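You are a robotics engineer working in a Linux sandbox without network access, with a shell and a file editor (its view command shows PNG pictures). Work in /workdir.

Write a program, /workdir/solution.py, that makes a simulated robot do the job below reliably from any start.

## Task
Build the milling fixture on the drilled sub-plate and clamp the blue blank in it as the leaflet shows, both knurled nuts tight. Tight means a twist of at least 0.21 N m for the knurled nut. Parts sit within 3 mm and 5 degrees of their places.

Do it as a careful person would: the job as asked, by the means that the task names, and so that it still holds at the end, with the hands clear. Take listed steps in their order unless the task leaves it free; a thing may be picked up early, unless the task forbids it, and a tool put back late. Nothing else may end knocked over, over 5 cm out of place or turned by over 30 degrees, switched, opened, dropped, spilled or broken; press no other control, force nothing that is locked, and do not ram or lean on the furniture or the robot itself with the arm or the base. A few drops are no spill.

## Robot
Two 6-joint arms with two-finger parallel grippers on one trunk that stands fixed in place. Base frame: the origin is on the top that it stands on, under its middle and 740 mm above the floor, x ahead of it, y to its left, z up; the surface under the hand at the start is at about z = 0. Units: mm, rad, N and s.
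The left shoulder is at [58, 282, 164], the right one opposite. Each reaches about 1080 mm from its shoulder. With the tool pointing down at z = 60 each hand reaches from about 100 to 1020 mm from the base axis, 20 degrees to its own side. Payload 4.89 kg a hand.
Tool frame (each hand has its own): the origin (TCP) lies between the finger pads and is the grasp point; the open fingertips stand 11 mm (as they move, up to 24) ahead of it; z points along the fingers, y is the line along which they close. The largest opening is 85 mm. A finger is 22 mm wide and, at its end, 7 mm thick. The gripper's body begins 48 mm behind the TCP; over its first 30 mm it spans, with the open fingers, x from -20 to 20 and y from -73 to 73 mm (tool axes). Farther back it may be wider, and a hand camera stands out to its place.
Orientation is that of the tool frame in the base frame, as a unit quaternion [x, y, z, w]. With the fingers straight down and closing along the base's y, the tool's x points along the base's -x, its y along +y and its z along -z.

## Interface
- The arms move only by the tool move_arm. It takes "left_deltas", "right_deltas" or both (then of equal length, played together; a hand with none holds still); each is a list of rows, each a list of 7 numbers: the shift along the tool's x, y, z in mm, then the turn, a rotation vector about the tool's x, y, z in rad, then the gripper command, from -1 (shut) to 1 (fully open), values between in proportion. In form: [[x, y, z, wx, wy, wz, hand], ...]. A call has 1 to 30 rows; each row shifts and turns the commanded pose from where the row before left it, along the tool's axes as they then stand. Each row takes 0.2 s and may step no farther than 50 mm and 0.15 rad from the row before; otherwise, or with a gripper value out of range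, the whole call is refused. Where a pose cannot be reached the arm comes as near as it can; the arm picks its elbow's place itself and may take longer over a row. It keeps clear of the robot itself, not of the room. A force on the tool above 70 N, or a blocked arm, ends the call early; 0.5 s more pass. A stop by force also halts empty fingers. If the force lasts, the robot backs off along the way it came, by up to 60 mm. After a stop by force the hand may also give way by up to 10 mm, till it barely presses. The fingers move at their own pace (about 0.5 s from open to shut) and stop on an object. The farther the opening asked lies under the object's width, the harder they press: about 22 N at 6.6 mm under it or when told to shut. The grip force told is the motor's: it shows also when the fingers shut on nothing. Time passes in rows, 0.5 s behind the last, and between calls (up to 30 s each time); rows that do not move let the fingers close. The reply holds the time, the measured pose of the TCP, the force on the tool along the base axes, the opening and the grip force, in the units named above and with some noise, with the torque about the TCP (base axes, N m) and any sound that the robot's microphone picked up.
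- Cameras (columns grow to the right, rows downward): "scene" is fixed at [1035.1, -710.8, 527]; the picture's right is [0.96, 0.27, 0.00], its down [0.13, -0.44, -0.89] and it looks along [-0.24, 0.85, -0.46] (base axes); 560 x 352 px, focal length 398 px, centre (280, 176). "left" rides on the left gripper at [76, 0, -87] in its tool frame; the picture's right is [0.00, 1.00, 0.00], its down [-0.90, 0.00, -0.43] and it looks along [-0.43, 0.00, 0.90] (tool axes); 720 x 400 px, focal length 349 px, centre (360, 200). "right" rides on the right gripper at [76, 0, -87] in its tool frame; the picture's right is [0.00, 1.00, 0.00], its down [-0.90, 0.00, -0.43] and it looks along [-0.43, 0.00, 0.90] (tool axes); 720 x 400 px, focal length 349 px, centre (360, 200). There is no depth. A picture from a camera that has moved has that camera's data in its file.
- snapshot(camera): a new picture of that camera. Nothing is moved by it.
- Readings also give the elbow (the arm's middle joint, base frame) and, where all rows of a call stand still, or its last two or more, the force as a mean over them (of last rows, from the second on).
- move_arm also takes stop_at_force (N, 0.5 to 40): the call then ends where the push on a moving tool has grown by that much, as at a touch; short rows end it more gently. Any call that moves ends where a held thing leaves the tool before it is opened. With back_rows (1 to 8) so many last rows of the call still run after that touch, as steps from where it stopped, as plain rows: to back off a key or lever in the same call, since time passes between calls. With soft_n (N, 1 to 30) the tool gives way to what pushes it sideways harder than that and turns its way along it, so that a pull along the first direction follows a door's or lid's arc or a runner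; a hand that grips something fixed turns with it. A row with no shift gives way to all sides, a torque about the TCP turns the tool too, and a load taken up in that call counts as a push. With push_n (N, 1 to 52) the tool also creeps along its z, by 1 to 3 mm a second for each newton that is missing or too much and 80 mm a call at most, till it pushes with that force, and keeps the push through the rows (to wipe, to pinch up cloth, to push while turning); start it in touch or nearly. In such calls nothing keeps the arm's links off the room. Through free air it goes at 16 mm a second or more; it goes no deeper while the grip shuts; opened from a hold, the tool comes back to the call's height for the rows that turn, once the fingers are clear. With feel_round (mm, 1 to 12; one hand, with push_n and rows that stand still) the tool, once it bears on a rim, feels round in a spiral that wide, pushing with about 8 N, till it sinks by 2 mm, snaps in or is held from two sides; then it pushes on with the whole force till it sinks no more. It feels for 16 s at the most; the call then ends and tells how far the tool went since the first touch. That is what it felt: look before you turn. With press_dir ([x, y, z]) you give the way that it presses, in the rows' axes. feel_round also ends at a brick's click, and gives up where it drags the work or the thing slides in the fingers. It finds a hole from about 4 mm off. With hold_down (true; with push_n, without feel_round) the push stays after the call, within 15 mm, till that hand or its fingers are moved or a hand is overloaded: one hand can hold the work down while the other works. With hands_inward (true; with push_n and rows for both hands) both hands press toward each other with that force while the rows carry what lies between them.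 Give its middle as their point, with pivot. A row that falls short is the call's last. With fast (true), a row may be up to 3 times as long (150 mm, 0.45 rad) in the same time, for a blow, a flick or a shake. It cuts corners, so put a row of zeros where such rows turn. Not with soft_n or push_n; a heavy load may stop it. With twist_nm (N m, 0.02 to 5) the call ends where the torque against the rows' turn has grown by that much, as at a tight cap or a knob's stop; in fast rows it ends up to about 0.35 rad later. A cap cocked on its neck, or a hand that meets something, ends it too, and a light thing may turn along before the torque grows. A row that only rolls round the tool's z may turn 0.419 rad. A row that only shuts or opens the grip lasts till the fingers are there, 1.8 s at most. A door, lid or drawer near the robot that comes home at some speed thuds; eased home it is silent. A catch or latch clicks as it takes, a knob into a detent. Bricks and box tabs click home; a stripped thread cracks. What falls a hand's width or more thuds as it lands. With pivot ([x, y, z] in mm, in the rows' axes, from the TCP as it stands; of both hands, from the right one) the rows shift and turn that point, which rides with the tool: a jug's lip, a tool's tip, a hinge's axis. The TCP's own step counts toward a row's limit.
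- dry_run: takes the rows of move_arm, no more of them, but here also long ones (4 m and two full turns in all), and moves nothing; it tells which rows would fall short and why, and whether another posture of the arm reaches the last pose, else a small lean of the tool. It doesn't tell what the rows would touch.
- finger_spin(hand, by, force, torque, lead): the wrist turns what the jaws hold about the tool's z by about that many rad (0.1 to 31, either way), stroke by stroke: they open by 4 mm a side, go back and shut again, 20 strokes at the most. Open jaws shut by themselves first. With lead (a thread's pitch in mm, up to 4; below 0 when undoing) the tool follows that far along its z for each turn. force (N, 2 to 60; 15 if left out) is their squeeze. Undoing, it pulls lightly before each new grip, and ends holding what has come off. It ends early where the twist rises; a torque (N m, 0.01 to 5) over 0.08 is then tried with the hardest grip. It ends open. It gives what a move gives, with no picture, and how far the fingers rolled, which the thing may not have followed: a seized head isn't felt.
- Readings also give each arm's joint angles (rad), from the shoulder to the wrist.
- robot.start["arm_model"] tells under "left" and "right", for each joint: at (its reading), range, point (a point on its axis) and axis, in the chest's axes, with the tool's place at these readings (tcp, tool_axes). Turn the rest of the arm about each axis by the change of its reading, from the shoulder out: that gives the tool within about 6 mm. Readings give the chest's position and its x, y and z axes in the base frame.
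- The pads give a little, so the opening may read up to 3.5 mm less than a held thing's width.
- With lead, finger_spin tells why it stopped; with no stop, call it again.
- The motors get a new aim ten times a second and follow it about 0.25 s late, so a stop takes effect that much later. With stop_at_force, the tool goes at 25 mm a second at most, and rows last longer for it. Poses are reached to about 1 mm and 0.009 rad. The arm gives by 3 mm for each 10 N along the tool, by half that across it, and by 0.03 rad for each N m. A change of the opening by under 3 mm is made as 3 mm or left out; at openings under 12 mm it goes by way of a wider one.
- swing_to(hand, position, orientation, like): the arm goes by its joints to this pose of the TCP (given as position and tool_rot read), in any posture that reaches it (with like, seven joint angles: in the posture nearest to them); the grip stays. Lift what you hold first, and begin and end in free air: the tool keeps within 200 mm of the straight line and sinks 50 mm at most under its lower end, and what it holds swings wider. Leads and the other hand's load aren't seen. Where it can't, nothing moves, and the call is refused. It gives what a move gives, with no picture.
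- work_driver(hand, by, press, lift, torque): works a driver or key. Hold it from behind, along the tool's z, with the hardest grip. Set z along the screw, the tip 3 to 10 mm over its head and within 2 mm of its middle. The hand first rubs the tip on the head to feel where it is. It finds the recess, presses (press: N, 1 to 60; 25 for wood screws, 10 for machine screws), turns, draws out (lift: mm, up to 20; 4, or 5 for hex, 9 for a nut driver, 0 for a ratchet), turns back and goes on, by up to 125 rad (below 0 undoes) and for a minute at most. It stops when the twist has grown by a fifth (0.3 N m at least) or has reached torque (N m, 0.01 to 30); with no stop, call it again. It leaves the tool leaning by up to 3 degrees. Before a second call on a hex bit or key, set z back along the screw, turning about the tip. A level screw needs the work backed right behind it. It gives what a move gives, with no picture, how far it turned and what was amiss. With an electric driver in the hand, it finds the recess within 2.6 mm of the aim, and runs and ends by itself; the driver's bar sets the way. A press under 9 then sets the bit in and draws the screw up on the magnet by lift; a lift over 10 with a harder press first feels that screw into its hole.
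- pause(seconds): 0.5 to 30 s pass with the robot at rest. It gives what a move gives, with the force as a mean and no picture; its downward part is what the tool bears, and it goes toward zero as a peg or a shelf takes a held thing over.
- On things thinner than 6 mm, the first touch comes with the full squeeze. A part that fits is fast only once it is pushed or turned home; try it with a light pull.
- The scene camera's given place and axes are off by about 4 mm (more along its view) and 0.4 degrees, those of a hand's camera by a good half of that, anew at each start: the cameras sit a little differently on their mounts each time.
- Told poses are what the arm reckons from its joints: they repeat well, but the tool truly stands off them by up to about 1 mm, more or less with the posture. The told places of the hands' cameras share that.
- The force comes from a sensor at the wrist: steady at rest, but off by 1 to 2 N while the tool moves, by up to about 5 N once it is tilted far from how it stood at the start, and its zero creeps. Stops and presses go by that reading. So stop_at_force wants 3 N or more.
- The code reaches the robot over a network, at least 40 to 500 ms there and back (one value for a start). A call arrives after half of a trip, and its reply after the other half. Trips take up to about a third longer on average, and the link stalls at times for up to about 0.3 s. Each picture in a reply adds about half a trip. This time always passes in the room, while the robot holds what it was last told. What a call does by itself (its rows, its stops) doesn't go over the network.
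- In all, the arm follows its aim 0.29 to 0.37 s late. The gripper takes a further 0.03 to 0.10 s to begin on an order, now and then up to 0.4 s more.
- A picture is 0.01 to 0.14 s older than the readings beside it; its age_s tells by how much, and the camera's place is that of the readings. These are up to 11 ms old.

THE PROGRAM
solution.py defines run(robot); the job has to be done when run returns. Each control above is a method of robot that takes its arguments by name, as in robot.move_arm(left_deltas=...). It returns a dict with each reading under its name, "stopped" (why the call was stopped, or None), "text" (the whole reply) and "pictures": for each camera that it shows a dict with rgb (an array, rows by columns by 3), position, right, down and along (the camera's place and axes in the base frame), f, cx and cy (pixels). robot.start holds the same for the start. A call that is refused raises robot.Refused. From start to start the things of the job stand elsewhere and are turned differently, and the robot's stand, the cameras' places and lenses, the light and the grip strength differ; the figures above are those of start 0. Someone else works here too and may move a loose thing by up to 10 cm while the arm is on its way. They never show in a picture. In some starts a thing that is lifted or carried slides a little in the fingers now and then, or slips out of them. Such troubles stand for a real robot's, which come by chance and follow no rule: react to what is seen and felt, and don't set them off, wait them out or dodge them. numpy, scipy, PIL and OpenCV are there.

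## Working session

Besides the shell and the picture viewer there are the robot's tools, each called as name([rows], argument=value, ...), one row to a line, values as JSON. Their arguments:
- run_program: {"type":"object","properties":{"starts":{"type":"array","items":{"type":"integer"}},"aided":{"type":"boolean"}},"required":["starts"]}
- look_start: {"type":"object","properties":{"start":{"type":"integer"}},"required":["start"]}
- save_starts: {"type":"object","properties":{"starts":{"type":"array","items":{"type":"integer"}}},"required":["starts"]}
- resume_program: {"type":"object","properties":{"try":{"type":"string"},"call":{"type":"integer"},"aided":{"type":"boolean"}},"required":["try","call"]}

Start 0 reads:
t: 0.0
left_position: [544.7, 280.3, 378.8]
left_tool_rot: [0.0, 1.0, 0.0, 0.0]
left_force: [0.0, 0.0, 0.0]
left_wrist_torque: [0.0, 0.0, 0.0]
left_finger_gap: 85.2
left_finger_force: 0.1
left_joint angles: [0.012, -0.01, 0.0, 1.499, 1.489, 1.571, 0.012]
left_elbow: [56.1, 412.9, 589.2]
right_position: [653.2, -282.2, 271.4]
right_tool_rot: [0.0, 1.0, 0.0, -0.001]
right_force: [0.0, 0.0, 0.0]
right_wrist_torque: [0.0, 0.0, 0.0]
right_finger_gap: 85.2
right_finger_force: 0.1
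right_joint angles: [0.007, 0.255, 0.0, 1.473, 1.728, 1.571, 0.007]
right_elbow: [167.0, -411.8, 575.1]
chest position: [-0.1, 0.1, 164.1]
chest axes: [[1.0, 0.0, 0.0], [0.0, 1.0, 0.0], [0.0, 0.0, 1.0]]
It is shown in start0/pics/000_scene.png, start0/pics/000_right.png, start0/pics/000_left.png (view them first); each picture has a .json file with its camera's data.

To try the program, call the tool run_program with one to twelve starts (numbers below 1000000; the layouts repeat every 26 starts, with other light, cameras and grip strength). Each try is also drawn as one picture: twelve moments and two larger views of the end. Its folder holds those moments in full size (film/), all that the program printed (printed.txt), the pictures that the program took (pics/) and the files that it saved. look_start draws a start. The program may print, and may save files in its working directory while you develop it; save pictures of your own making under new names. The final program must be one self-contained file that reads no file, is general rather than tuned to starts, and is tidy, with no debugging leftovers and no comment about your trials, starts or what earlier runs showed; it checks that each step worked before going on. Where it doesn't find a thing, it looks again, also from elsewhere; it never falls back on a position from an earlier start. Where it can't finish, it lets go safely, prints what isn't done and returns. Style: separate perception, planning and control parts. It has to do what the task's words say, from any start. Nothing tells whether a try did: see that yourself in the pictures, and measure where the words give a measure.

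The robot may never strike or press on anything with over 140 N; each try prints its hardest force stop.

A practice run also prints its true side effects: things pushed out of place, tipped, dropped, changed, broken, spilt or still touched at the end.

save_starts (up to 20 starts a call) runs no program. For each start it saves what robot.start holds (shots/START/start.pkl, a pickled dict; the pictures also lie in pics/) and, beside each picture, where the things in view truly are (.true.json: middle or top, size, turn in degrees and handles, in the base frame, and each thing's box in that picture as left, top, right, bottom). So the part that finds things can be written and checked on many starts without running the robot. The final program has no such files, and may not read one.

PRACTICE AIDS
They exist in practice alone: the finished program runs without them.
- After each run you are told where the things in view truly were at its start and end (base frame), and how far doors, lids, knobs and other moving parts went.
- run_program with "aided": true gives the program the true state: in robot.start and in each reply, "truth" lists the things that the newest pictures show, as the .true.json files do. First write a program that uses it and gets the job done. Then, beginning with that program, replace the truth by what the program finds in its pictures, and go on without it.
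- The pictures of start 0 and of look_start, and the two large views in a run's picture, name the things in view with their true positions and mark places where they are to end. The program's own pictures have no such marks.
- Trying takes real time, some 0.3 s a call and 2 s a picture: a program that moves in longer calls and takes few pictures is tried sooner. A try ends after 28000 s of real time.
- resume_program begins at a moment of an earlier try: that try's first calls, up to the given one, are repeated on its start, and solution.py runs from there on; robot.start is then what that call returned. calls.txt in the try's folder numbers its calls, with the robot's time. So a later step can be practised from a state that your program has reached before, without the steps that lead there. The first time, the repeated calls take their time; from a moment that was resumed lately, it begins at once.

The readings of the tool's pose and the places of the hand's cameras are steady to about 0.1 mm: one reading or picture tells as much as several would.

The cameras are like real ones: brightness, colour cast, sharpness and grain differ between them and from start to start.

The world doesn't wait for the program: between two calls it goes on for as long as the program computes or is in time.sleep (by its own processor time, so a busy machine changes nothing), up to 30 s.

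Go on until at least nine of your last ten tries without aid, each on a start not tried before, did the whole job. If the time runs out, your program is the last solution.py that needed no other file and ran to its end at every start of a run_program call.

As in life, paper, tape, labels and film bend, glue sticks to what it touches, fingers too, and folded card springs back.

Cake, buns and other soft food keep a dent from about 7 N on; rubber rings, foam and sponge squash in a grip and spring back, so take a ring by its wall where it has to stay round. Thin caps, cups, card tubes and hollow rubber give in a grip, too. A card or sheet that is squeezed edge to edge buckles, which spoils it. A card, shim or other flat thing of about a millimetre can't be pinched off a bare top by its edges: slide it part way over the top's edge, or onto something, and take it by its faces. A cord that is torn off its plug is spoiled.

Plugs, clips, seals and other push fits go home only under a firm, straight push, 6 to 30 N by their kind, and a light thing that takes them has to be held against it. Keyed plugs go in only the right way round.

```bash
cd /workdir; ls -laR . | head -60; for f in start0/pics/*.json; do echo $f; cat $f; echo; done; nproc; free -g; python3 -V
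```

```text
.:
total 16
drwxr-xr-x  4 agent agent 4096 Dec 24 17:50 .
drwxr-xr-x 22 root  root  4096 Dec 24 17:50 ..
drwxr-xr-x  2 agent agent 4096 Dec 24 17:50 pics
drwxr-xr-x  3 agent agent 4096 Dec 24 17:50 start0

./pics:
total 8
drwxr-xr-x 2 agent agent 4096 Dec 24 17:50 .
drwxr-xr-x 4 agent agent 4096 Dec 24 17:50 ..

./start0:
total 12
drwxr-xr-x 3 agent agent 4096 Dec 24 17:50 .
drwxr-xr-x 4 agent agent 4096 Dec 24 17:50 ..
drwxr-xr-x 2 agent agent 4096 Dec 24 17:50 pics

./start0/pics:
total 1036
drwxr-xr-x 2 agent agent   4096 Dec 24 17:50 .
drwxr-xr-x 3 agent agent   4096 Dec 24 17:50 ..
-rw-r--r-- 1 agent agent    191 Jan  1  1970 000_left.json
-rw-r--r-- 1 agent agent 367367 Jan  1  1970 000_left.png
-rw-r--r-- 1 agent agent    193 Jan  1  1970 000_right.json
-rw-r--r-- 1 agent agent 375256 Jan  1  1970 000_right.png
-rw-r--r-- 1 agent agent    195 Jan  1  1970 000_scene.json
-rw-r--r-- 1 agent agent 290818 Jan  1  1970 000_scene.png
start0/pics/000_left.json
{"position": [468.3, 280.1, 465.7], "right": [-0.001, 1.0, 0.0008], "down": [0.9027, 0.0006, 0.4304], "along": [0.4304, 0.0011, -0.9027], "f": 349.2, "cx": 360.0, "cy": 200.0, "age_s": 0.031}
start0/pics/000_right.json
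{"position": [577.4, -282.7, 359.2], "right": [-0.0013, 1.0, 0.0002], "down": [0.9029, 0.0012, 0.4298], "along": [0.4298, 0.0008, -0.9029], "f": 349.2, "cx": 360.0, "cy": 200.0, "age_s": 0.037}
start0/pics/000_scene.json
{"position": [1035.1, -710.8, 527.0], "right": [0.9617, 0.274, 0.0], "down": [0.1255, -0.4407, -0.8888], "along": [-0.2435, 0.8548, -0.4583], "f": 397.6, "cx": 280.0, "cy": 176.0, "age_s": 0.028}
2
               total        used        free      shared  buff/cache   available
Mem:               3           0           3           0           0           3
Swap:              0           0           0
Python 3.13.15
```

View /workdir/start0/pics/000_scene.png

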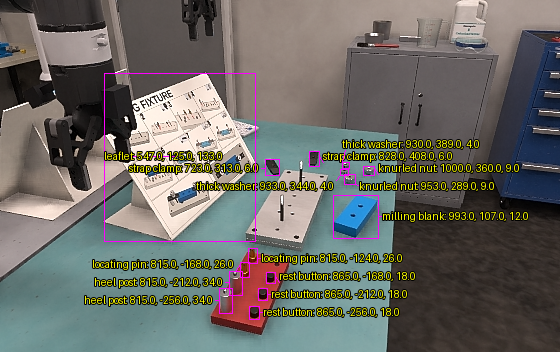

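View /workdir/start0/pics/000_right.png

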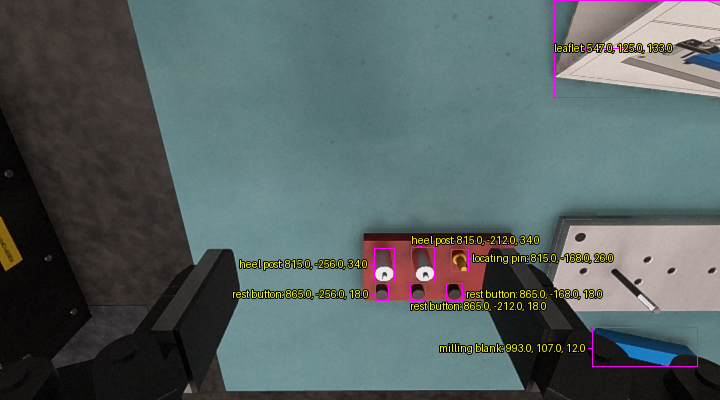

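View /workdir/start0/pics/000_left.png

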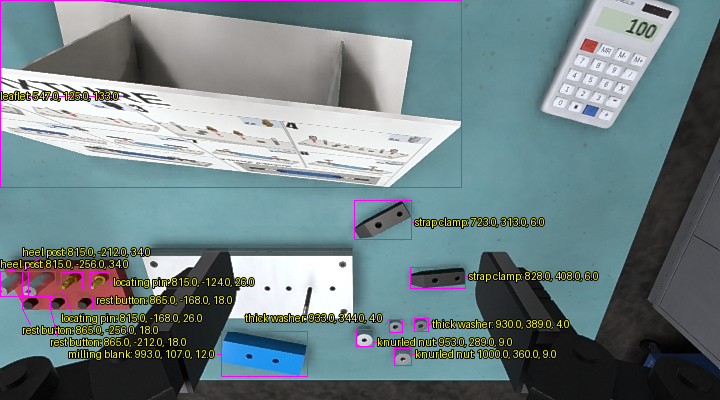

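save_starts(starts=[0,1,2,3,4,5,6,7,8,9,10,11,12])

```text
shots/0: start.pkl, pics/000_scene.true.json, pics/000_right.true.json, pics/000_left.true.json
shots/1: start.pkl, pics/000_scene.true.json, pics/000_right.true.json, pics/000_left.true.json
shots/2: start.pkl, pics/000_scene.true.json, pics/000_right.true.json, pics/000_left.true.json
shots/3: start.pkl, pics/000_scene.true.json, pics/000_right.true.json, pics/000_left.true.json
shots/4: start.pkl, pics/000_scene.true.json, pics/000_right.true.json, pics/000_left.true.json
shots/5: start.pkl, pics/000_scene.true.json, pics/000_right.true.json, pics/000_left.true.json
shots/6: start.pkl, pics/000_scene.true.json, pics/000_right.true.json, pics/000_left.true.json
shots/7: start.pkl, pics/000_scene.true.json, pics/000_right.true.json, pics/000_left.true.json
shots/8: start.pkl, pics/000_scene.true.json, pics/000_right.true.json, pics/000_left.true.json
shots/9: start.pkl, pics/000_scene.true.json, pics/000_right.true.json, pics/000_left.true.json
shots/10: start.pkl, pics/000_scene.true.json, pics/000_right.true.json, pics/000_left.true.json
start 11: the simulator could not run this start; take another
shots/12: start.pkl, pics/000_scene.true.json, pics/000_right.true.json, pics/000_left.true.json
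```

look_start(start=1)

```text
t: 0.0
left_position: [613.7, 330.1, 304.3]
left_tool_rot: [0.0, 1.0, 0.0, 0.0]
left_force: [0.0, 0.0, 0.0]
left_wrist_torque: [0.0, 0.0, 0.0]
left_finger_gap: 85.1
left_finger_force: 0.1
left_joint angles: [-0.08, 0.129, 0.0, 1.543, 1.67, 1.571, -0.08]
left_elbow: [115.1, 417.0, 586.0]
right_position: [653.3, -281.9, 303.8]
right_tool_rot: [0.0, 1.0, 0.0, 0.0]
right_force: [0.0, 0.0, 0.0]
right_wrist_torque: [0.0, 0.0, 0.0]
right_finger_gap: 85.1
right_finger_force: 0.1
right_joint angles: [0.007, 0.246, 0.0, 1.401, 1.648, 1.571, 0.007]
right_elbow: [162.8, -412.0, 575.8]
chest position: [-0.1, 0.2, 164.0]
chest axes: [[1.0, 0.0, 0.0], [0.0, 1.0, 0.0], [0.0, 0.0, 1.0]]
pictures: runs/002_start1/pics/000_scene.png, runs/002_start1/pics/000_right.png, runs/002_start1/pics/000_left.png
```

```bash
cd /workdir; for f in shots/0/pics/*.true.json; do echo $f; cat $f; echo; done; python3 -c "
import pickle
s=pickle.load(open('shots/0/start.pkl','rb'))
for k,v in s.items():
    if k!='pictures': print(k,':',v)
print({k:{a:(b if a!='rgb' else b.shape) for a,b in v.items()} for k,v in s['pictures'].items()})
"
```

```text
shots/0/pics/000_left.true.json
{"time_s": 0.0, "things": [{"name": "heel post", "centre": [815.0, -256.0, 34.0], "size": [20.0, 20.0, 55.0], "yaw": -180.0, "tilt": 0, "foot_top_z": [6.0, 61.0], "box": [0, 271, 28, 296]}, {"name": "heel post", "centre": [815.0, -212.0, 34.0], "size": [20.0, 20.0, 55.0], "yaw": -180.0, "tilt": 0, "foot_top_z": [6.0, 61.0], "box": [22, 271, 55, 296]}, {"name": "locating pin", "centre": [815.0, -168.0, 26.0], "size": [16.0, 16.0, 40.0], "yaw": -180.0, "tilt": 0, "foot_top_z": [6.0, 46.0], "box": [61, 272, 82, 289]}, {"name": "locating pin", "centre": [815.0, -124.0, 26.0], "size": [16.0, 16.0, 40.0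], "yaw": -180.0, "tilt": 0, "foot_top_z": [6.0, 46.0], "box": [90, 272, 109, 289]}, {"name": "rest button", "centre": [865.0, -256.0, 18.0], "size": [16.0, 16.0, 24.0], "yaw": -180.0, "tilt": 0, "foot_top_z": [6.0, 30.0], "box": [22, 297, 39, 309]}, {"name": "rest button", "centre": [865.0, -212.0, 18.0], "size": [16.0, 16.0, 24.0], "yaw": -180.0, "tilt": 0, "foot_top_z": [6.0, 30.0], "box": [50, 297, 65, 309]}, {"name": "rest button", "centre": [865.0, -168.0, 18.0], "size": [16.0, 16.0, 24.0], "yaw": -180.0, "tilt": 0, "foot_top_z": [6.0, 30.0], "box": [77, 297, 92, 309]}, {"name": "milling blank", "centre": [993.0, 107.0, 12.0], "size": [144.0, 54.0, 24.0], "yaw": 75.0, "tilt": 0, "foot_top_z": [0.0, 24.0], "box": [221, 331, 307, 376]}, {"name": "strap clamp", "centre": [723.0, 313.0, 6.0], "size": [86.0, 26.0, 12.0], "yaw": 121.0, "tilt": 0, "foot_top_z": [0.0, 12.0], "box": [354, 200, 411, 239]}, {"name": "thick washer", "centre": [933.0, 344.0, 4.0], "size": [23.0, 23.0, 8.0], "yaw": 153.0, "tilt": 0, "foot_top_z": [0.0, 8.0], "box": [389, 319, 402, 332]}, {"name": "strap clamp", "centre": [828.0, 408.0, 6.0], "size": [86.0, 26.0, 12.0], "yaw": 97.0, "tilt": 0, "foot_top_z": [0.0, 12.0], "box": [410, 267, 465, 288]}, {"name": "thick washer", "centre": [930.0, 389.0, 4.0], "size": [23.0, 23.0, 8.0], "yaw": 177.0, "tilt": 0, "foot_top_z": [0.0, 8.0], "box": [414, 318, 428, 331]}, {"name": "knurled nut", "centre": [1000.0, 360.0, 9.0], "size": [30.0, 30.0, 18.0], "yaw": -153.0, "tilt": 0, "foot_top_z": [0.0, 18.0], "box": [394, 348, 411, 365]}, {"name": "knurled nut", "centre": [953.0, 289.0, 9.0], "size": [30.0, 30.0, 18.0], "yaw": 158.0, "tilt": 0, "foot_top_z": [0.0, 18.0], "box": [356, 329, 373, 346]}, {"name": "leaflet", "centre": [547.0, 125.0, 133.0], "size":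 [420.0, 193.0, 265.0], "yaw": 83.0, "tilt": 0, "foot_top_z": [0.0, 265.0], "box": [0, 0, 461, 187]}]}
shots/0/pics/000_right.true.json
{"time_s": 0.0, "things": [{"name": "heel post", "centre": [815.0, -256.0, 34.0], "size": [20.0, 20.0, 55.0], "yaw": -180.0, "tilt": 0, "foot_top_z": [6.0, 61.0], "box": [374, 248, 394, 281]}, {"name": "heel post", "centre": [815.0, -212.0, 34.0], "size": [20.0, 20.0, 55.0], "yaw": -180.0, "tilt": 0, "foot_top_z": [6.0, 61.0], "box": [411, 247, 434, 281]}, {"name": "locating pin", "centre": [815.0, -168.0, 26.0], "size": [16.0, 16.0, 40.0], "yaw": -180.0, "tilt": 0, "foot_top_z": [6.0, 46.0], "box": [451, 249, 468, 271]}, {"name": "locating pin", "centre": [815.0, -124.0, 26.0], "size": [16.0, 16.0, 40.0], "yaw": -180.0, "tilt": 0, "foot_top_z": [6.0, 46.0]}, {"name": "rest button", "centre": [865.0, -256.0, 18.0], "size": [16.0, 16.0, 24.0], "yaw": -180.0, "tilt": 0, "foot_top_z": [6.0, 30.0], "box": [375, 283, 388, 300]}, {"name": "rest button", "centre": [865.0, -212.0, 18.0], "size": [16.0, 16.0, 24.0], "yaw": -180.0, "tilt": 0, "foot_top_z": [6.0, 30.0], "box": [410, 283, 425, 300]}, {"name": "rest button", "centre": [865.0, -168.0, 18.0], "size": [16.0, 16.0, 24.0], "yaw": -180.0, "tilt": 0, "foot_top_z": [6.0, 30.0], "box": [446, 283, 462, 300]}, {"name": "milling blank", "centre": [993.0, 107.0, 12.0], "size": [144.0, 54.0, 24.0], "yaw": 75.0, "tilt": 0, "foot_top_z": [0.0, 24.0], "box": [592, 327, 697, 366]}, {"name": "strap clamp", "centre": [723.0, 313.0, 6.0], "size": [86.0, 26.0, 12.0], "yaw": 121.0, "tilt": 0, "foot_top_z": [0.0, 12.0]}, {"name": "thick washer", "centre": [933.0, 344.0, 4.0], "size": [23.0, 23.0, 8.0], "yaw": 153.0, "tilt": 0, "foot_top_z": [0.0, 8.0]}, {"name": "strap clamp", "centre": [828.0, 408.0, 6.0],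 "size": [86.0, 26.0, 12.0], "yaw": 97.0, "tilt": 0, "foot_top_z": [0.0, 12.0]}, {"name": "thick washer", "centre": [930.0, 389.0, 4.0], "size": [23.0, 23.0, 8.0], "yaw": 177.0, "tilt": 0, "foot_top_z": [0.0, 8.0]}, {"name": "knurled nut", "centre": [1000.0, 360.0, 9.0], "size": [30.0, 30.0, 18.0], "yaw": -153.0, "tilt": 0, "foot_top_z": [0.0, 18.0]}, {"name": "knurled nut", "centre": [953.0, 289.0, 9.0], "size": [30.0, 30.0, 18.0], "yaw": 158.0, "tilt": 0, "foot_top_z": [0.0, 18.0]}, {"name": "leaflet", "centre": [547.0, 125.0, 133.0], "size": [420.0, 193.0, 265.0], "yaw": 83.0, "tilt": 0, "foot_top_z": [0.0, 265.0], "box": [554, 0, 720, 97]}]}
shots/0/pics/000_scene.true.json
{"time_s": 0.0, "things": [{"name": "heel post", "centre": [815.0, -256.0, 34.0], "size": [20.0, 20.0, 55.0], "yaw": -180.0, "tilt": 0, "foot_top_z": [6.0, 61.0], "box": [219, 288, 232, 313]}, {"name": "heel post", "centre": [815.0, -212.0, 34.0], "size": [20.0, 20.0, 55.0], "yaw": -180.0, "tilt": 0, "foot_top_z": [6.0, 61.0], "box": [229, 271, 242, 295]}, {"name": "locating pin", "centre": [815.0, -168.0, 26.0], "size": [16.0, 16.0, 40.0], "yaw": -180.0, "tilt": 0, "foot_top_z": [6.0, 46.0], "box": [240, 262, 249, 277]}, {"name": "locating pin", "centre": [815.0, -124.0, 26.0], "size": [16.0, 16.0, 40.0], "yaw": -180.0, "tilt": 0, "foot_top_z": [6.0, 46.0], "box": [248, 248, 257, 263]}, {"name": "rest button", "centre": [865.0, -256.0, 18.0], "size": [16.0, 16.0, 24.0], "yaw": -180.0, "tilt": 0, "foot_top_z": [6.0, 30.0], "box": [249, 306, 259, 319]}, {"name": "rest button", "centre": [865.0, -212.0, 18.0], "size": [16.0, 16.0, 24.0], "yaw": -180.0, "tilt": 0, "foot_top_z": [6.0, 30.0], "box": [258, 288, 267, 300]}, {"name": "rest button", "centre": [865.0, -168.0, 18.0], "size": [16.0, 16.0, 24.0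], "yaw": -180.0, "tilt": 0, "foot_top_z": [6.0, 30.0], "box": [266, 272, 275, 283]}, {"name": "milling blank", "centre": [993.0, 107.0, 12.0], "size": [144.0, 54.0, 24.0], "yaw": 75.0, "tilt": 0, "foot_top_z": [0.0, 24.0], "box": [333, 195, 378, 238]}, {"name": "strap clamp", "centre": [723.0, 313.0, 6.0], "size": [86.0, 26.0, 12.0], "yaw": 121.0, "tilt": 0, "foot_top_z": [0.0, 12.0], "box": [265, 159, 279, 175]}, {"name": "thick washer", "centre": [933.0, 344.0, 4.0], "size": [23.0, 23.0, 8.0], "yaw": 153.0, "tilt": 0, "foot_top_z": [0.0, 8.0], "box": [340, 169, 348, 175]}, {"name": "strap clamp", "centre": [828.0, 408.0, 6.0], "size": [86.0, 26.0, 12.0], "yaw": 97.0, "tilt": 0, "foot_top_z": [0.0, 12.0], "box": [309, 151, 319, 166]}, {"name": "thick washer", "centre": [930.0, 389.0, 4.0], "size": [23.0, 23.0, 8.0], "yaw": 177.0, "tilt": 0, "foot_top_z": [0.0, 8.0], "box": [342, 162, 349, 168]}, {"name": "knurled nut", "centre": [1000.0, 360.0, 9.0], "size": [30.0, 30.0, 18.0], "yaw": -153.0, "tilt": 0, "foot_top_z": [0.0, 18.0], "box": [363, 166, 374, 175]}, {"name": "knurled nut", "centre": [953.0, 289.0, 9.0], "size": [30.0, 30.0, 18.0], "yaw": 158.0, "tilt": 0, "foot_top_z": [0.0, 18.0], "box": [344, 174, 355, 184]}, {"name": "leaflet", "centre": [547.0, 125.0, 133.0], "size": [420.0, 193.0, 265.0], "yaw": 83.0, "tilt": 0, "foot_top_z": [0.0, 265.0], "box": [104, 73, 255, 241]}]}
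stopped : None
text : t: 0.0
left_position: [544.7, 280.3, 378.8]
left_tool_rot: [0.0, 1.0, 0.0, 0.0]
left_force: [0.0, 0.0, 0.0]
left_wrist_torque: [0.0, 0.0, 0.0]
left_finger_gap: 85.2
left_finger_force: 0.1
left_joint angles: [0.012, -0.01, 0.0, 1.499, 1.489, 1.571, 0.012]
left_elbow: [56.1, 412.9, 589.2]
right_position: [653.2, -282.2, 271.4]
right_tool_rot: [0.0, 1.0, 0.0, -0.001]
right_force: [0.0, 0.0, 0.0]
right_wrist_torque: [0.0, 0.0, 0.0]
right_finger_gap: 85.2
right_finger_force: 0.1
right_joint angles: [0.007, 0.255, 0.0, 1.473, 1.728, 1.571, 0.007]
right_elbow: [167.0, -411.8, 575.1]
chest position: [-0.1, 0.1, 164.1]
chest axes: [[1.0, 0.0, 0.0], [0.0, 1.0, 0.0], [0.0, 0.0, 1.0]]
t : 0.0
left_position : [544.7, 280.3, 378.8]
left_tool_rot : [0.0, 1.0, 0.0, 0.0]
left_force : [0.0, 0.0, 0.0]
left_wrist_torque : [0.0, 0.0, 0.0]
left_finger_gap : 85.2
left_finger_force : 0.1
left_joint angles : [0.012, -0.01, 0.0, 1.499, 1.489, 1.571, 0.012]
left_elbow : [56.1, 412.9, 589.2]
right_position : [653.2, -282.2, 271.4]
right_tool_rot : [0.0, 1.0, 0.0, -0.001]
right_force : [0.0, 0.0, 0.0]
right_wrist_torque : [0.0, 0.0, 0.0]
right_finger_gap : 85.2
right_finger_force : 0.1
right_joint angles : [0.007, 0.255, 0.0, 1.473, 1.728, 1.571, 0.007]
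right_elbow : [167.0, -411.8, 575.1]
chest position : [-0.1, 0.1, 164.1]
chest axes : [[1.0, 0.0, 0.0], [0.0, 1.0, 0.0], [0.0, 0.0, 1.0]]
arm_model : {'left': {'at': [0.01187, -0.01012, 0.0, 1.49941, 1.48911, 1.57115, 0.01187], 'range': [[-2.96706, 2.96706], [-1.65806, 1.95477], [0.0, 0.0], [0.03491, 2.86234], [-1.15192, 4.76475], [-2.96706, 2.96706], [-3.05433, 3.05433]], 'point': [[60.0, 420.0, 0.0], [58.4, 282.0, 0.0], [58.4, 282.0, 0.0], [55.6, 413.1, 425.0], [446.3, 408.4, 456.9], [444.8, 281.4, 456.9], [544.8, 280.3, 356.9]], 'axis': [[0.0, 0.0, -1.0], [0.0119, 0.9999, 0.0], [0.0, 0.0, 0.0], [0.0119, 0.9999, 0.0], [-0.0119, -0.9999, 0.0], [0.9999, -0.0119, -0.0002], [0.0002, -0.0004, 1.0]], 'slides': [False, False, False, False, False, False, False], 'tcp': [544.7, 280.3, 214.8], 'tool_axes': [[-1.0, 0.0001, 0.0002], [0.0001, 1.0, 0.0004], [-0.0002, 0.0004, -1.0]]}, 'right': {'at': [0.00663, 0.25482, 0.0, 1.47376, 1.7277, 1.57045, 0.00646], 'range': [[-2.96706, 2.96706], [-1.65806, 1.95477], [0.0, 0.0], [0.03491, 2.86234], [-1.15192, 4.76475], [-2.96706, 2.96706], [-3.05433, 3.05433]], 'point': [[60.0, -420.0, 0.0], [59.1, -282.0, 0.0], [59.1, -282.0, 0.0], [167.1, -412.3, 411.3], [554.2, -409.7, 349.7], [553.4, -282.7, 349.7], [653.3, -282.0, 249.6]], 'axis': [[0.0, 0.0, 1.0], [-0.0066, 1.0, 0.0], [0.0, 0.0, 0.0], [-0.0066, 1.0, 0.0], [0.0066, -1.0, 0.0], [-1.0, -0.0066, 0.0009], [-0.0009, 0.0003, -1.0]], 'slides': [False, False, False, False, False, False, False], 'tcp': [653.1, -282.0, 107.6], 'tool_axes': [[-1.0, -0.0002, 0.0009], [-0.0002, 1.0, 0.0003], [-0.0009, 0.0003, -1.0]]}}
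{'scene': {'position': array([1035.1, -710.8,  527. ]), 'right': array([0.9617, 0.274 , 0.    ]), 'down': array([ 0.1255, -0.4407, -0.8888]), 'along': array([-0.2435,  0.8548, -0.4583]), 'f': 397.6, 'cx': 280.0, 'cy': 176.0, 'age_s': 0.028, 'rgb': (352, 560, 3)}, 'right': {'position': array([ 577.4, -282.7,  359.2]), 'right': array([-1.3e-03,  1.0e+00,  2.0e-04]), 'down': array([0.9029, 0.0012, 0.4298]), 'along': array([ 4.298e-01,  8.000e-04, -9.029e-01]), 'f': 349.2, 'cx': 360.0, 'cy': 200.0, 'age_s': 0.037, 'rgb': (400, 720, 3)}, 'left': {'position': array([468.3, 280.1, 465.7]), 'right': array([-1.e-03,  1.e+00,  8.e-04]), 'down': array([9.027e-01, 6.000e-04, 4.304e-01]), 'along': array([ 0.4304,  0.0011, -0.9027]), 'f': 349.2, 'cx': 360.0, 'cy': 200.0, 'age_s': 0.031, 'rgb': (400, 720, 3)}}
```

```bash
cd /workdir; python3 -c "
from PIL import Image
ids=[0,1,2,3,4,5,6,7,8,9,10,12]
W=Image.new('RGB',(560*3,352*4))
for i,s in enumerate(ids):
    W.paste(Image.open(f'shots/{s}/pics/000_scene.png'),((i%3)*560,(i//3)*352))
W.save('pics/m.png')
"
```

```text
(no output)
```

View /workdir/pics/m.png

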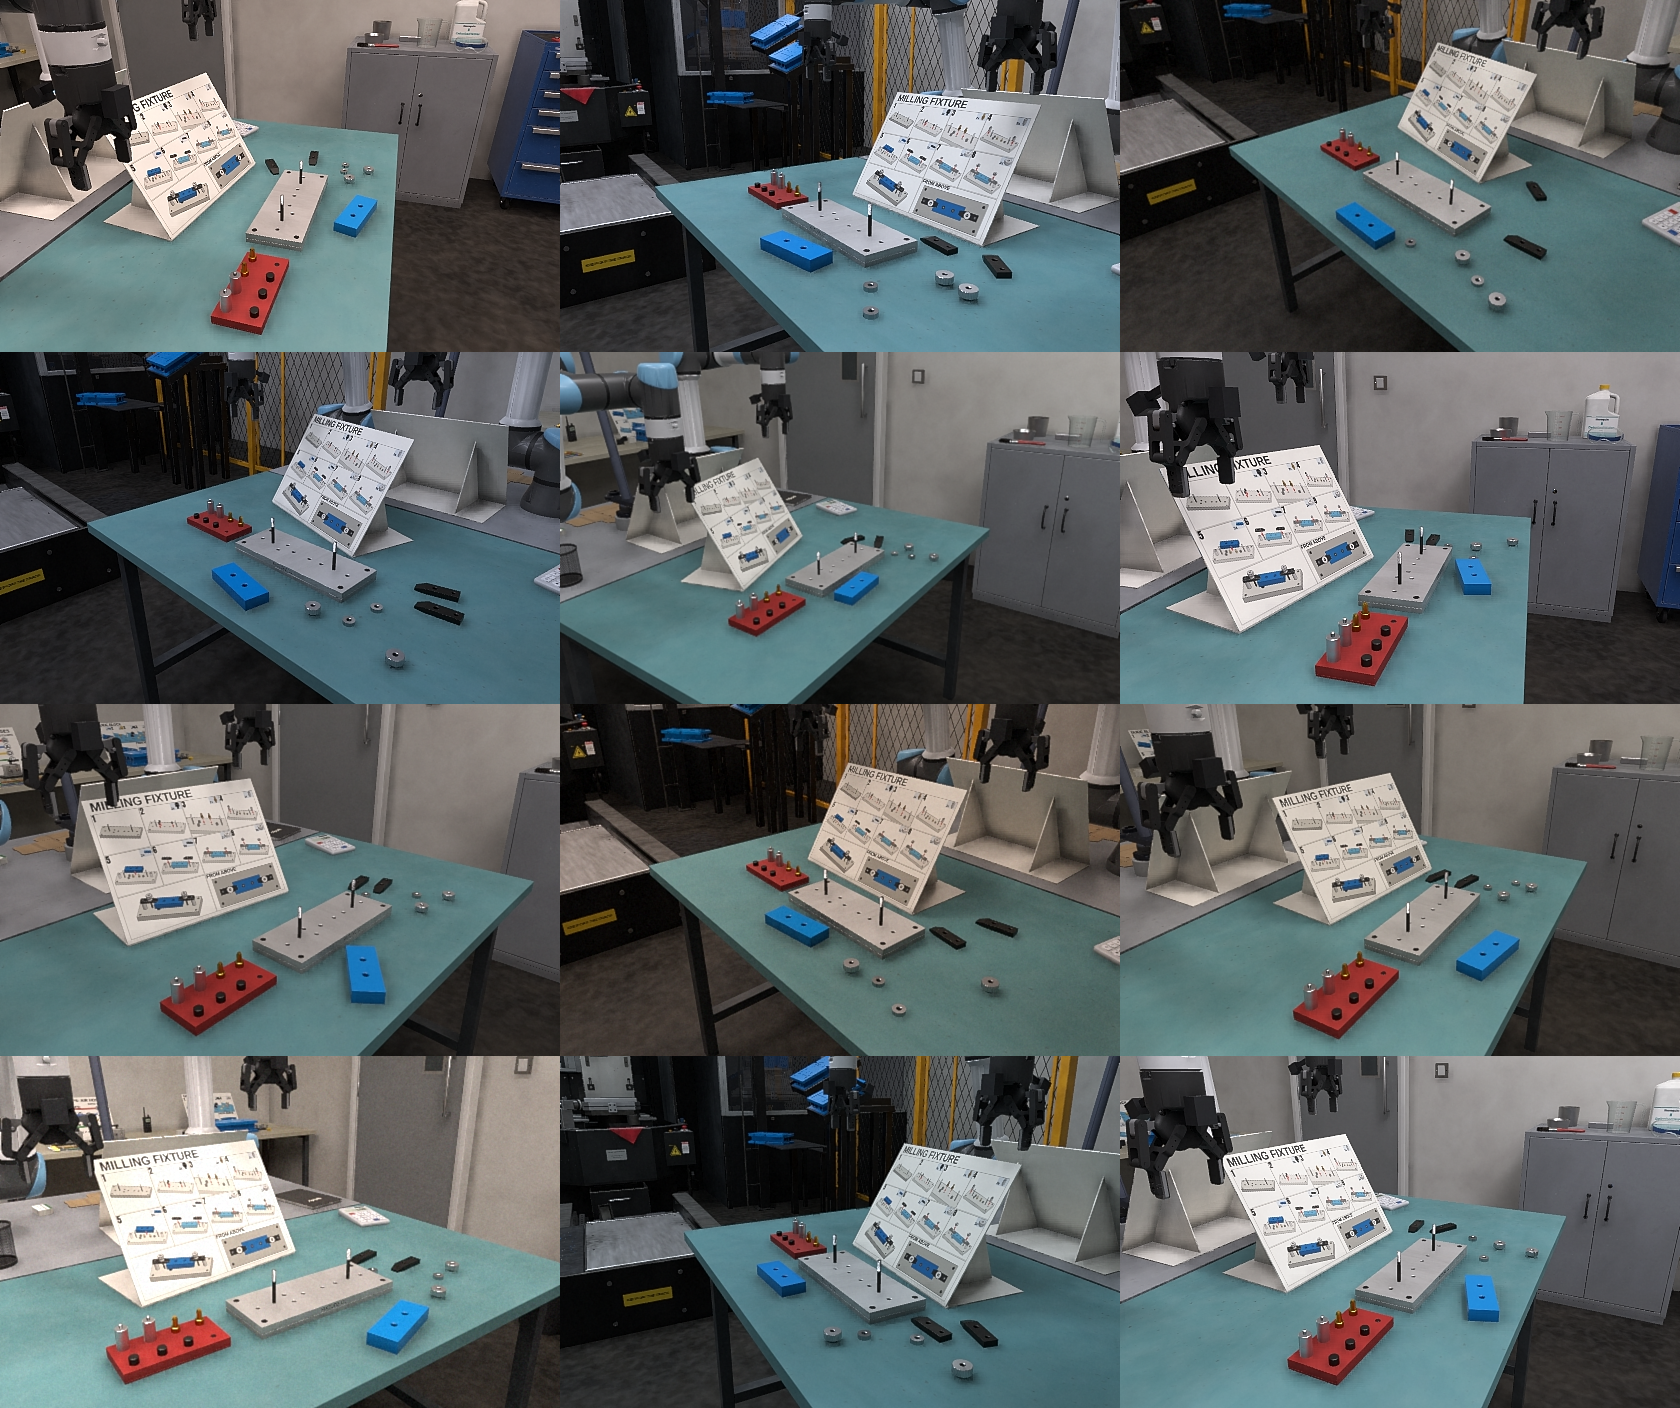

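```bash
cd /workdir; cat > tab.py <<'E'
import json,glob,pickle,sys,os
for s in sorted(int(d) for d in os.listdir('shots')):
    try: st=pickle.load(open(f'shots/{s}/start.pkl','rb'))
    except Exception as e: continue
    th={}
    for c in ['scene','left','right']:
        for t in json.load(open(f'shots/{s}/pics/000_{c}.true.json'))['things']:
            th[(t['name'],tuple(t['centre']))]=t
    print('start',s,'L',st['left_position'],'R',st['right_position'],'chest',st['chest position'],'f',st['pictures']['left']['f'],st['pictures']['right']['f'])
    print('   ','; '.join(f"{k[0].split()[-1]} {int(k[1][0])},{int(k[1][1])},{int(k[1][2])} y{int(t['yaw'])}" for k,t in th.items()))
    print('   ',{k[0]:t['size'] for k,t in th.items()} if s<4 else '')
E
python3 tab.py
```

```text
start 0 L [544.7, 280.3, 378.8] R [653.2, -282.2, 271.4] chest [-0.1, 0.1, 164.1] f 349.2 349.2
    post 815,-256,34 y-180; post 815,-212,34 y-180; pin 815,-168,26 y-180; pin 815,-124,26 y-180; button 865,-256,18 y-180; button 865,-212,18 y-180; button 865,-168,18 y-180; blank 993,107,12 y75; clamp 723,313,6 y121; washer 933,344,4 y153; clamp 828,408,6 y97; washer 930,389,4 y177; nut 1000,360,9 y-153; nut 953,289,9 y158; leaflet 547,125,133 y83
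    {'heel post': [20.0, 20.0, 55.0], 'locating pin': [16.0, 16.0, 40.0], 'rest button': [16.0, 16.0, 24.0], 'milling blank': [144.0, 54.0, 24.0], 'strap clamp': [86.0, 26.0, 12.0], 'thick washer': [23.0, 23.0, 8.0], 'knurled nut': [30.0, 30.0, 18.0], 'leaflet': [420.0, 193.0, 265.0]}
start 1 L [613.7, 330.1, 304.3] R [653.3, -281.9, 303.8] chest [-0.1, 0.2, 164.0] f 349.2 349.2
    post 815,-256,34 y-180; post 815,-212,34 y-180; pin 815,-168,26 y-180; pin 815,-124,26 y-180; button 865,-256,18 y-180; button 865,-212,18 y-180; button 865,-168,18 y-180; blank 973,156,12 y102; clamp 706,395,6 y58; washer 934,335,4 y163; clamp 723,273,6 y85; washer 981,397,4 y173; nut 825,389,9 y167; nut 829,442,9 y-173; leaflet 565,113,133 y91; calculator 500,580,10 y76
    {'heel post': [20.0, 20.0, 55.0], 'locating pin': [16.0, 16.0, 40.0], 'rest button': [16.0, 16.0, 24.0], 'milling blank': [144.0, 54.0, 24.0], 'strap clamp': [86.0, 26.0, 12.0], 'thick washer': [23.0, 23.0, 8.0], 'knurled nut': [30.0, 30.0, 18.0], 'leaflet': [420.0, 193.0, 265.0], 'calculator': [100.0, 145.0, 20.0]}
start 2 L [576.8, 264.2, 340.2] R [653.6, -282.0, 271.9] chest [-0.0, 0.1, 164.0] f 349.2 349.2
    post 815,-256,34 y-180; post 815,-212,34 y-180; pin 815,-168,26 y-180; pin 815,-124,26 y-180; button 865,-256,18 y-180; button 865,-212,18 y-180; button 865,-168,18 y-180; blank 1019,117,12 y89; clamp 611,284,6 y53; washer 981,224,4 y170; clamp 816,387,6 y95; washer 964,386,4 y155; nut 942,329,9 y-172; nut 983,442,9 y-144; leaflet 550,-20,133 y78
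    {'heel post': [20.0, 20.0, 55.0], 'locating pin': [16.0, 16.0, 40.0], 'rest button': [16.0, 16.0, 24.0], 'milling blank': [144.0, 54.0, 24.0], 'strap clamp': [86.0, 26.0, 12.0], 'thick washer': [23.0, 23.0, 8.0], 'knurled nut': [30.0, 30.0, 18.0], 'leaflet': [420.0, 193.0, 265.0]}
start 3 L [528.3, 188.5, 337.6] R [653.3, -282.2, 271.7] chest [0.1, -0.1, 163.8] f 349.2 349.2
    post 815,-256,34 y-180; post 815,-212,34 y-180; pin 815,-168,26 y-180; pin 815,-124,26 y-180; button 865,-256,18 y-180; button 865,-212,18 y-180; button 865,-168,18 y-180; blank 1003,89,12 y79; clamp 734,387,6 y105; washer 867,330,4 y-165; clamp 797,420,6 y97; washer 937,317,4 y176; nut 959,250,9 y-144; nut 971,429,9 y-178; leaflet 574,6,133 y72; leaflet 214,110,133 y-90
    {'heel post': [20.0, 20.0, 55.0], 'locating pin': [16.0, 16.0, 40.0], 'rest button': [16.0, 16.0, 24.0], 'milling blank': [144.0, 54.0, 24.0], 'strap clamp': [86.0, 26.0, 12.0], 'thick washer': [23.0, 23.0, 8.0], 'knurled nut': [30.0, 30.0, 18.0], 'leaflet': [420.0, 193.0, 265.0]}
start 4 L [512.8, 226.8, 353.0] R [653.2, -282.0, 271.5] chest [0.0, 0.0, 164.2] f 349.2 349.2
    post 815,-256,34 y-180; post 815,-212,34 y-180; pin 815,-168,26 y-180; pin 815,-124,26 y-180; button 865,-256,18 y-180; button 865,-212,18 y-180; button 865,-168,18 y-180; blank 951,30,12 y93; clamp 743,327,6 y68; washer 969,312,4 y158; clamp 824,360,6 y114; washer 913,304,4 y-159; nut 931,366,9 y170; nut 1032,332,9 y-174; leaflet 551,34,133 y107; leaflet 214,110,133 y-90
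    
start 5 L [523.2, 202.7, 374.4] R [653.3, -282.1, 271.8] chest [-0.1, -0.1, 164.1] f 349.2 349.2
    post 815,-256,34 y-180; post 815,-212,34 y-180; pin 815,-168,26 y-180; pin 815,-124,26 y-180; button 865,-256,18 y-180; button 865,-212,18 y-180; button 865,-168,18 y-180; blank 963,129,12 y106; clamp 758,391,6 y104; washer 952,254,4 y-175; clamp 829,362,6 y90; washer 876,332,4 y144; nut 948,334,9 y145; nut 1035,398,9 y178; leaflet 576,22,133 y77; leaflet 214,110,133 y-90
    
start 6 L [520.2, 210.1, 310.3] R [653.2, -282.7, 309.4] chest [-0.1, 0.0, 164.2] f 349.2 349.2
    post 815,-256,34 y-180; post 815,-212,34 y-180; pin 815,-168,26 y-180; pin 815,-124,26 y-180; button 865,-256,18 y-180; button 865,-212,18 y-180; button 865,-168,18 y-180; blank 985,13,12 y128; clamp 744,370,6 y98; washer 800,318,4 y161; clamp 801,395,6 y100; washer 893,402,4 y-142; nut 939,331,9 y166; nut 957,438,9 y-175; leaflet 515,18,133 y82; leaflet 214,110,133 y-90
    
start 7 L [601.9, 299.4, 306.4] R [653.3, -281.3, 306.0] chest [0.0, 0.1, 163.8] f 349.2 349.2
    post 815,-256,34 y-180; post 815,-212,34 y-180; pin 815,-168,26 y-180; pin 815,-124,26 y-180; button 865,-256,18 y-180; button 865,-212,18 y-180; button 865,-168,18 y-180; blank 960,73,12 y97; clamp 627,344,6 y99; washer 953,317,4 y-172; clamp 741,301,6 y82; washer 980,391,4 y-142; nut 965,257,9 y179; nut 818,453,9 y163; leaflet 620,-17,133 y88; calculator 500,580,10 y76
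    
start 8 L [524.6, 199.1, 345.1] R [653.7, -281.9, 271.6] chest [-0.1, -0.0, 164.2] f 349.2 349.2
    post 815,-256,34 y-180; post 815,-212,34 y-180; pin 815,-168,26 y-180; pin 815,-124,26 y-180; button 865,-256,18 y-180; button 865,-212,18 y-180; button 865,-168,18 y-180; blank 1001,38,12 y80; clamp 740,361,6 y75; washer 886,357,4 y-150; clamp 823,364,6 y78; washer 941,423,4 y165; nut 942,314,9 y-177; nut 988,400,9 y-177; leaflet 580,209,133 y84; leaflet 214,110,133 y-90
    
start 9 L [511.9, 230.0, 351.3] R [653.4, -281.5, 271.9] chest [-0.0, -0.0, 164.0] f 349.2 349.2
    post 815,-256,34 y-180; post 815,-212,34 y-180; pin 815,-168,26 y-180; pin 815,-124,26 y-180; button 865,-256,18 y-180; button 865,-212,18 y-180; button 865,-168,18 y-180; blank 1011,159,12 y109; clamp 735,345,6 y102; washer 806,307,4 y164; clamp 824,393,6 y97; washer 910,401,4 y-177; nut 965,327,9 y166; nut 900,461,9 y165; leaflet 543,19,133 y99; leaflet 214,110,133 y-90
    
start 10 L [610.9, 269.4, 305.9] R [653.0, -282.0, 305.4] chest [-0.0, 0.0, 164.2] f 349.2 349.2
    post 815,-256,34 y-180; post 815,-212,34 y-180; pin 815,-168,26 y-180; pin 815,-124,26 y-180; button 865,-256,18 y-180; button 865,-212,18 y-180; button 865,-168,18 y-180; blank 967,17,12 y92; clamp 753,384,6 y76; washer 927,302,4 y149; clamp 815,335,6 y90; washer 858,356,4 y157; nut 979,287,9 y-150; nut 859,464,9 y-178; leaflet 624,82,133 y85; calculator 500,580,10 y76
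    
start 12 L [492.8, 268.6, 335.5] R [653.3, -281.9, 271.6] chest [0.2, 0.1, 164.1] f 349.2 349.2
    post 815,-256,34 y-180; post 815,-212,34 y-180; pin 815,-168,26 y-180; pin 815,-124,26 y-180; button 865,-256,18 y-180; button 865,-212,18 y-180; button 865,-168,18 y-180; blank 996,49,12 y111; clamp 702,396,6 y96; washer 945,253,4 y151; clamp 779,412,6 y64; washer 879,374,4 y169; nut 1043,327,9 y177; nut 960,341,9 y151; leaflet 551,127,133 y87; leaflet 214,110,133 y-90
    
```

```bash
mkdir -p /workdir/dev && cd /workdir && cat > dev/kin.py <<'E'
import numpy as np, pickle
from scipy.spatial.transform import Rotation as Rot
class Kin:
    def __init__(s, start, side):
        m=start['arm_model'][side]
        s.idx=[0,1,3,4,5,6]
        s.at=np.array(m['at'])[s.idx]; s.rng=np.array(m['range'])[s.idx]
        c=np.array(start['chest position'])
        s.pt=np.array(m['point'])[s.idx]+c; ax=np.array(m['axis'])[s.idx]; s.ax=ax/np.linalg.norm(ax,axis=1)[:,None]
        s.tcp=np.array(m['tcp'])+c; s.R=np.array(m['tool_axes']).T
    def fk(s,q):
        R=np.eye(3); t=np.zeros(3); P=[];A=[]
        for i in range(6):
            p=R@s.pt[i]+t; a=R@s.ax[i]; P.append(p);A.append(a)
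            r=Rot.from_rotvec(a*(q[i]-s.at[i])).as_matrix()
            R=r@R; t=r@(t-p)+p
        return R@s.tcp+t, R@s.R, np.array(P), np.array(A)
    def ik(s,p,R,q=None):
        q=(s.at if q is None else q).copy()
        for it in range(80):
            p0,R0,P,A=s.fk(q)
            e=np.r_[(p-p0)/300, Rot.from_matrix(R@R0.T).as_rotvec()]
            if np.linalg.norm(e)<1e-4: return q,True
            J=np.r_[np.cross(A,p0-P).T/300,A.T]
            d=J.T@np.linalg.solve(J@J.T+1e-4*np.eye(6),e)
            d*=min(1,0.3/np.abs(d).max())
            q=np.clip(q+d,s.rng[:,0],s.rng[:,1])
        return q,False
E
cat > dev/t1.py <<'E'
import sys; sys.path.insert(0,'dev')
from kin import *
st=pickle.load(open('shots/0/start.pkl','rb'))
K={s:Kin(st,s) for s in ('left','right')}
D=np.diag([-1.,1,-1])
def R_(yaw,tilt): return Rot.from_euler('z',yaw,degrees=True).as_matrix()@Rot.from_euler('y',-tilt,degrees=True).as_matrix()@D
for side in K:
  for y in range(-250,451,100):
    out=[]
    for tilt in (0,10,20,30,40):
        lo=500
        for x in range(600,1200,5):
            q,ok=K[side].ik(np.array([x,y,40.]),R_(0,tilt),None if x==600 else q)
            if not ok or q[2]<0.2: break
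            lo=x
        out.append(lo)
    print(side,y,out)
E
python3 dev/t1.py
```

```text
left -250 [680, 725, 765, 800, 825]
left -150 [770, 815, 855, 890, 915]
left -50 [840, 885, 925, 960, 985]
left 50 [895, 935, 975, 1010, 1035]
left 150 [930, 975, 1015, 1045, 1070]
left 250 [955, 1000, 1040, 1070, 1095]
left 350 [970, 1010, 1050, 1085, 1110]
left 450 [970, 1015, 1055, 1085, 1115]
right -250 [955, 1000, 1040, 1070, 1095]
right -150 [930, 975, 1015, 1045, 1070]
right -50 [895, 935, 975, 1010, 1035]
right 50 [840, 885, 925, 960, 985]
right 150 [770, 815, 855, 890, 915]
right 250 [680, 725, 765, 800, 825]
right 350 [500, 500, 635, 670, 700]
right 450 [500, 500, 500, 500, 500]
```

```bash
cd /workdir && cat > dev/base.py <<'E'
import numpy as np, pickle, json
from scipy.spatial.transform import Rotation as Rot
from PIL import Image
DOWN=np.diag([-1.,1,-1])
def R_(yaw,tilt=0): return Rot.from_euler('z',yaw,degrees=True).as_matrix()@Rot.from_euler('y',-tilt,degrees=True).as_matrix()@DOWN
class Arm:
    def __init__(s,robot,side):
        s.r=robot; s.side=side; s.g=1.0; s.upd(robot.start); s.p=s.mp.copy(); s.R=s.mR.copy()
    def upd(s,o):
        s.o=o; s.mp=np.array(o[s.side+'_position'],float); s.mR=Rot.from_quat(o[s.side+'_tool_rot']).as_matrix()
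        s.f=np.array(o[s.side+'_force']); s.gap=o[s.side+'_finger_gap']
    def rows(s,p,R,step=45,ang=0.14,g=None):
        p=np.array(p,float); rv=Rot.from_matrix(s.R.T@R).as_rotvec()
        n=max(1,int(np.ceil(max(np.linalg.norm(p-s.p)/step,np.linalg.norm(rv)/ang))))
        out=[];Rc=s.R
        for i in range(n):
            out.append([*(Rc.T@((p-s.p)/n)),*(rv/n),s.g if g is None else g]); Rc=Rc@Rot.from_rotvec(rv/n).as_matrix()
        return [[float(v) for v in r] for r in out]
    def go(s,p,R=None,g=None,step=45,hold=0,**kw):
        R=s.R if R is None else R
        if g is not None: s.g=g
        rows=s.rows(p,R,step)+[[0,0,0,0,0,0,s.g]]*hold
        for i in range(0,len(rows),30):
            o=s.r.move_arm(**{s.side+'_deltas':rows[i:i+30]},**kw); s.upd(o)
            if o['stopped']: break
        s.p=np.array(p,float); s.R=R
        print(s.side,'go',np.round(p,1),'->',s.mp,'err',np.round(Rot.from_matrix(s.mR@R.T).as_rotvec(),4),'f',s.f,'gap',s.gap,o['stopped'],'t',o['t'],list(o['pictures']))
        if o['stopped']: s.p=s.mp.copy(); s.R=s.mR.copy()
        return o
    def snap(s,name):
        o=s.r.snapshot(camera=s.side); pickle.dump(o,open(name+'.pkl','wb')); Image.fromarray(o['pictures'][s.side]['rgb']).save(name+'.png'); return o
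E
cat dev/base.py > solution.py; cat >> solution.py <<'E'
def run(robot):
    L=Arm(robot,'left'); Rr=Arm(robot,'right')
    print([a for a in dir(robot) if not a.startswith('_')])
    o=L.go([700,280,330],R_(0)); print(o['text'])
    L.go([700,250,330],R_(-85))
    L.go([680,250,330],R_(-170))
    k=0
    for z,x in ((290,600),(190,650)):
      for y in (260,130,0):
        L.go([x,y,z],R_(-172,35)); L.snap(f'leaf{k}'); k+=1
    L.go([700,130,300],R_(-172,0))
    L.go([720,130,300],R_(-85,0))
    L.go([760,130,300],R_(0,0))
    for p in ([800,80,200],[830,140,130],[820,30,130],[830,330,150],[760,330,150]):
        L.go(p,R_(0,0)); L.snap(f'top{k}'); k+=1
    for p in ([800,-190,150],[820,-190,100]):
        Rr.go(p,R_(0,0)); Rr.snap(f'top{k}'); k+=1
E
```

```text
(no output)
```

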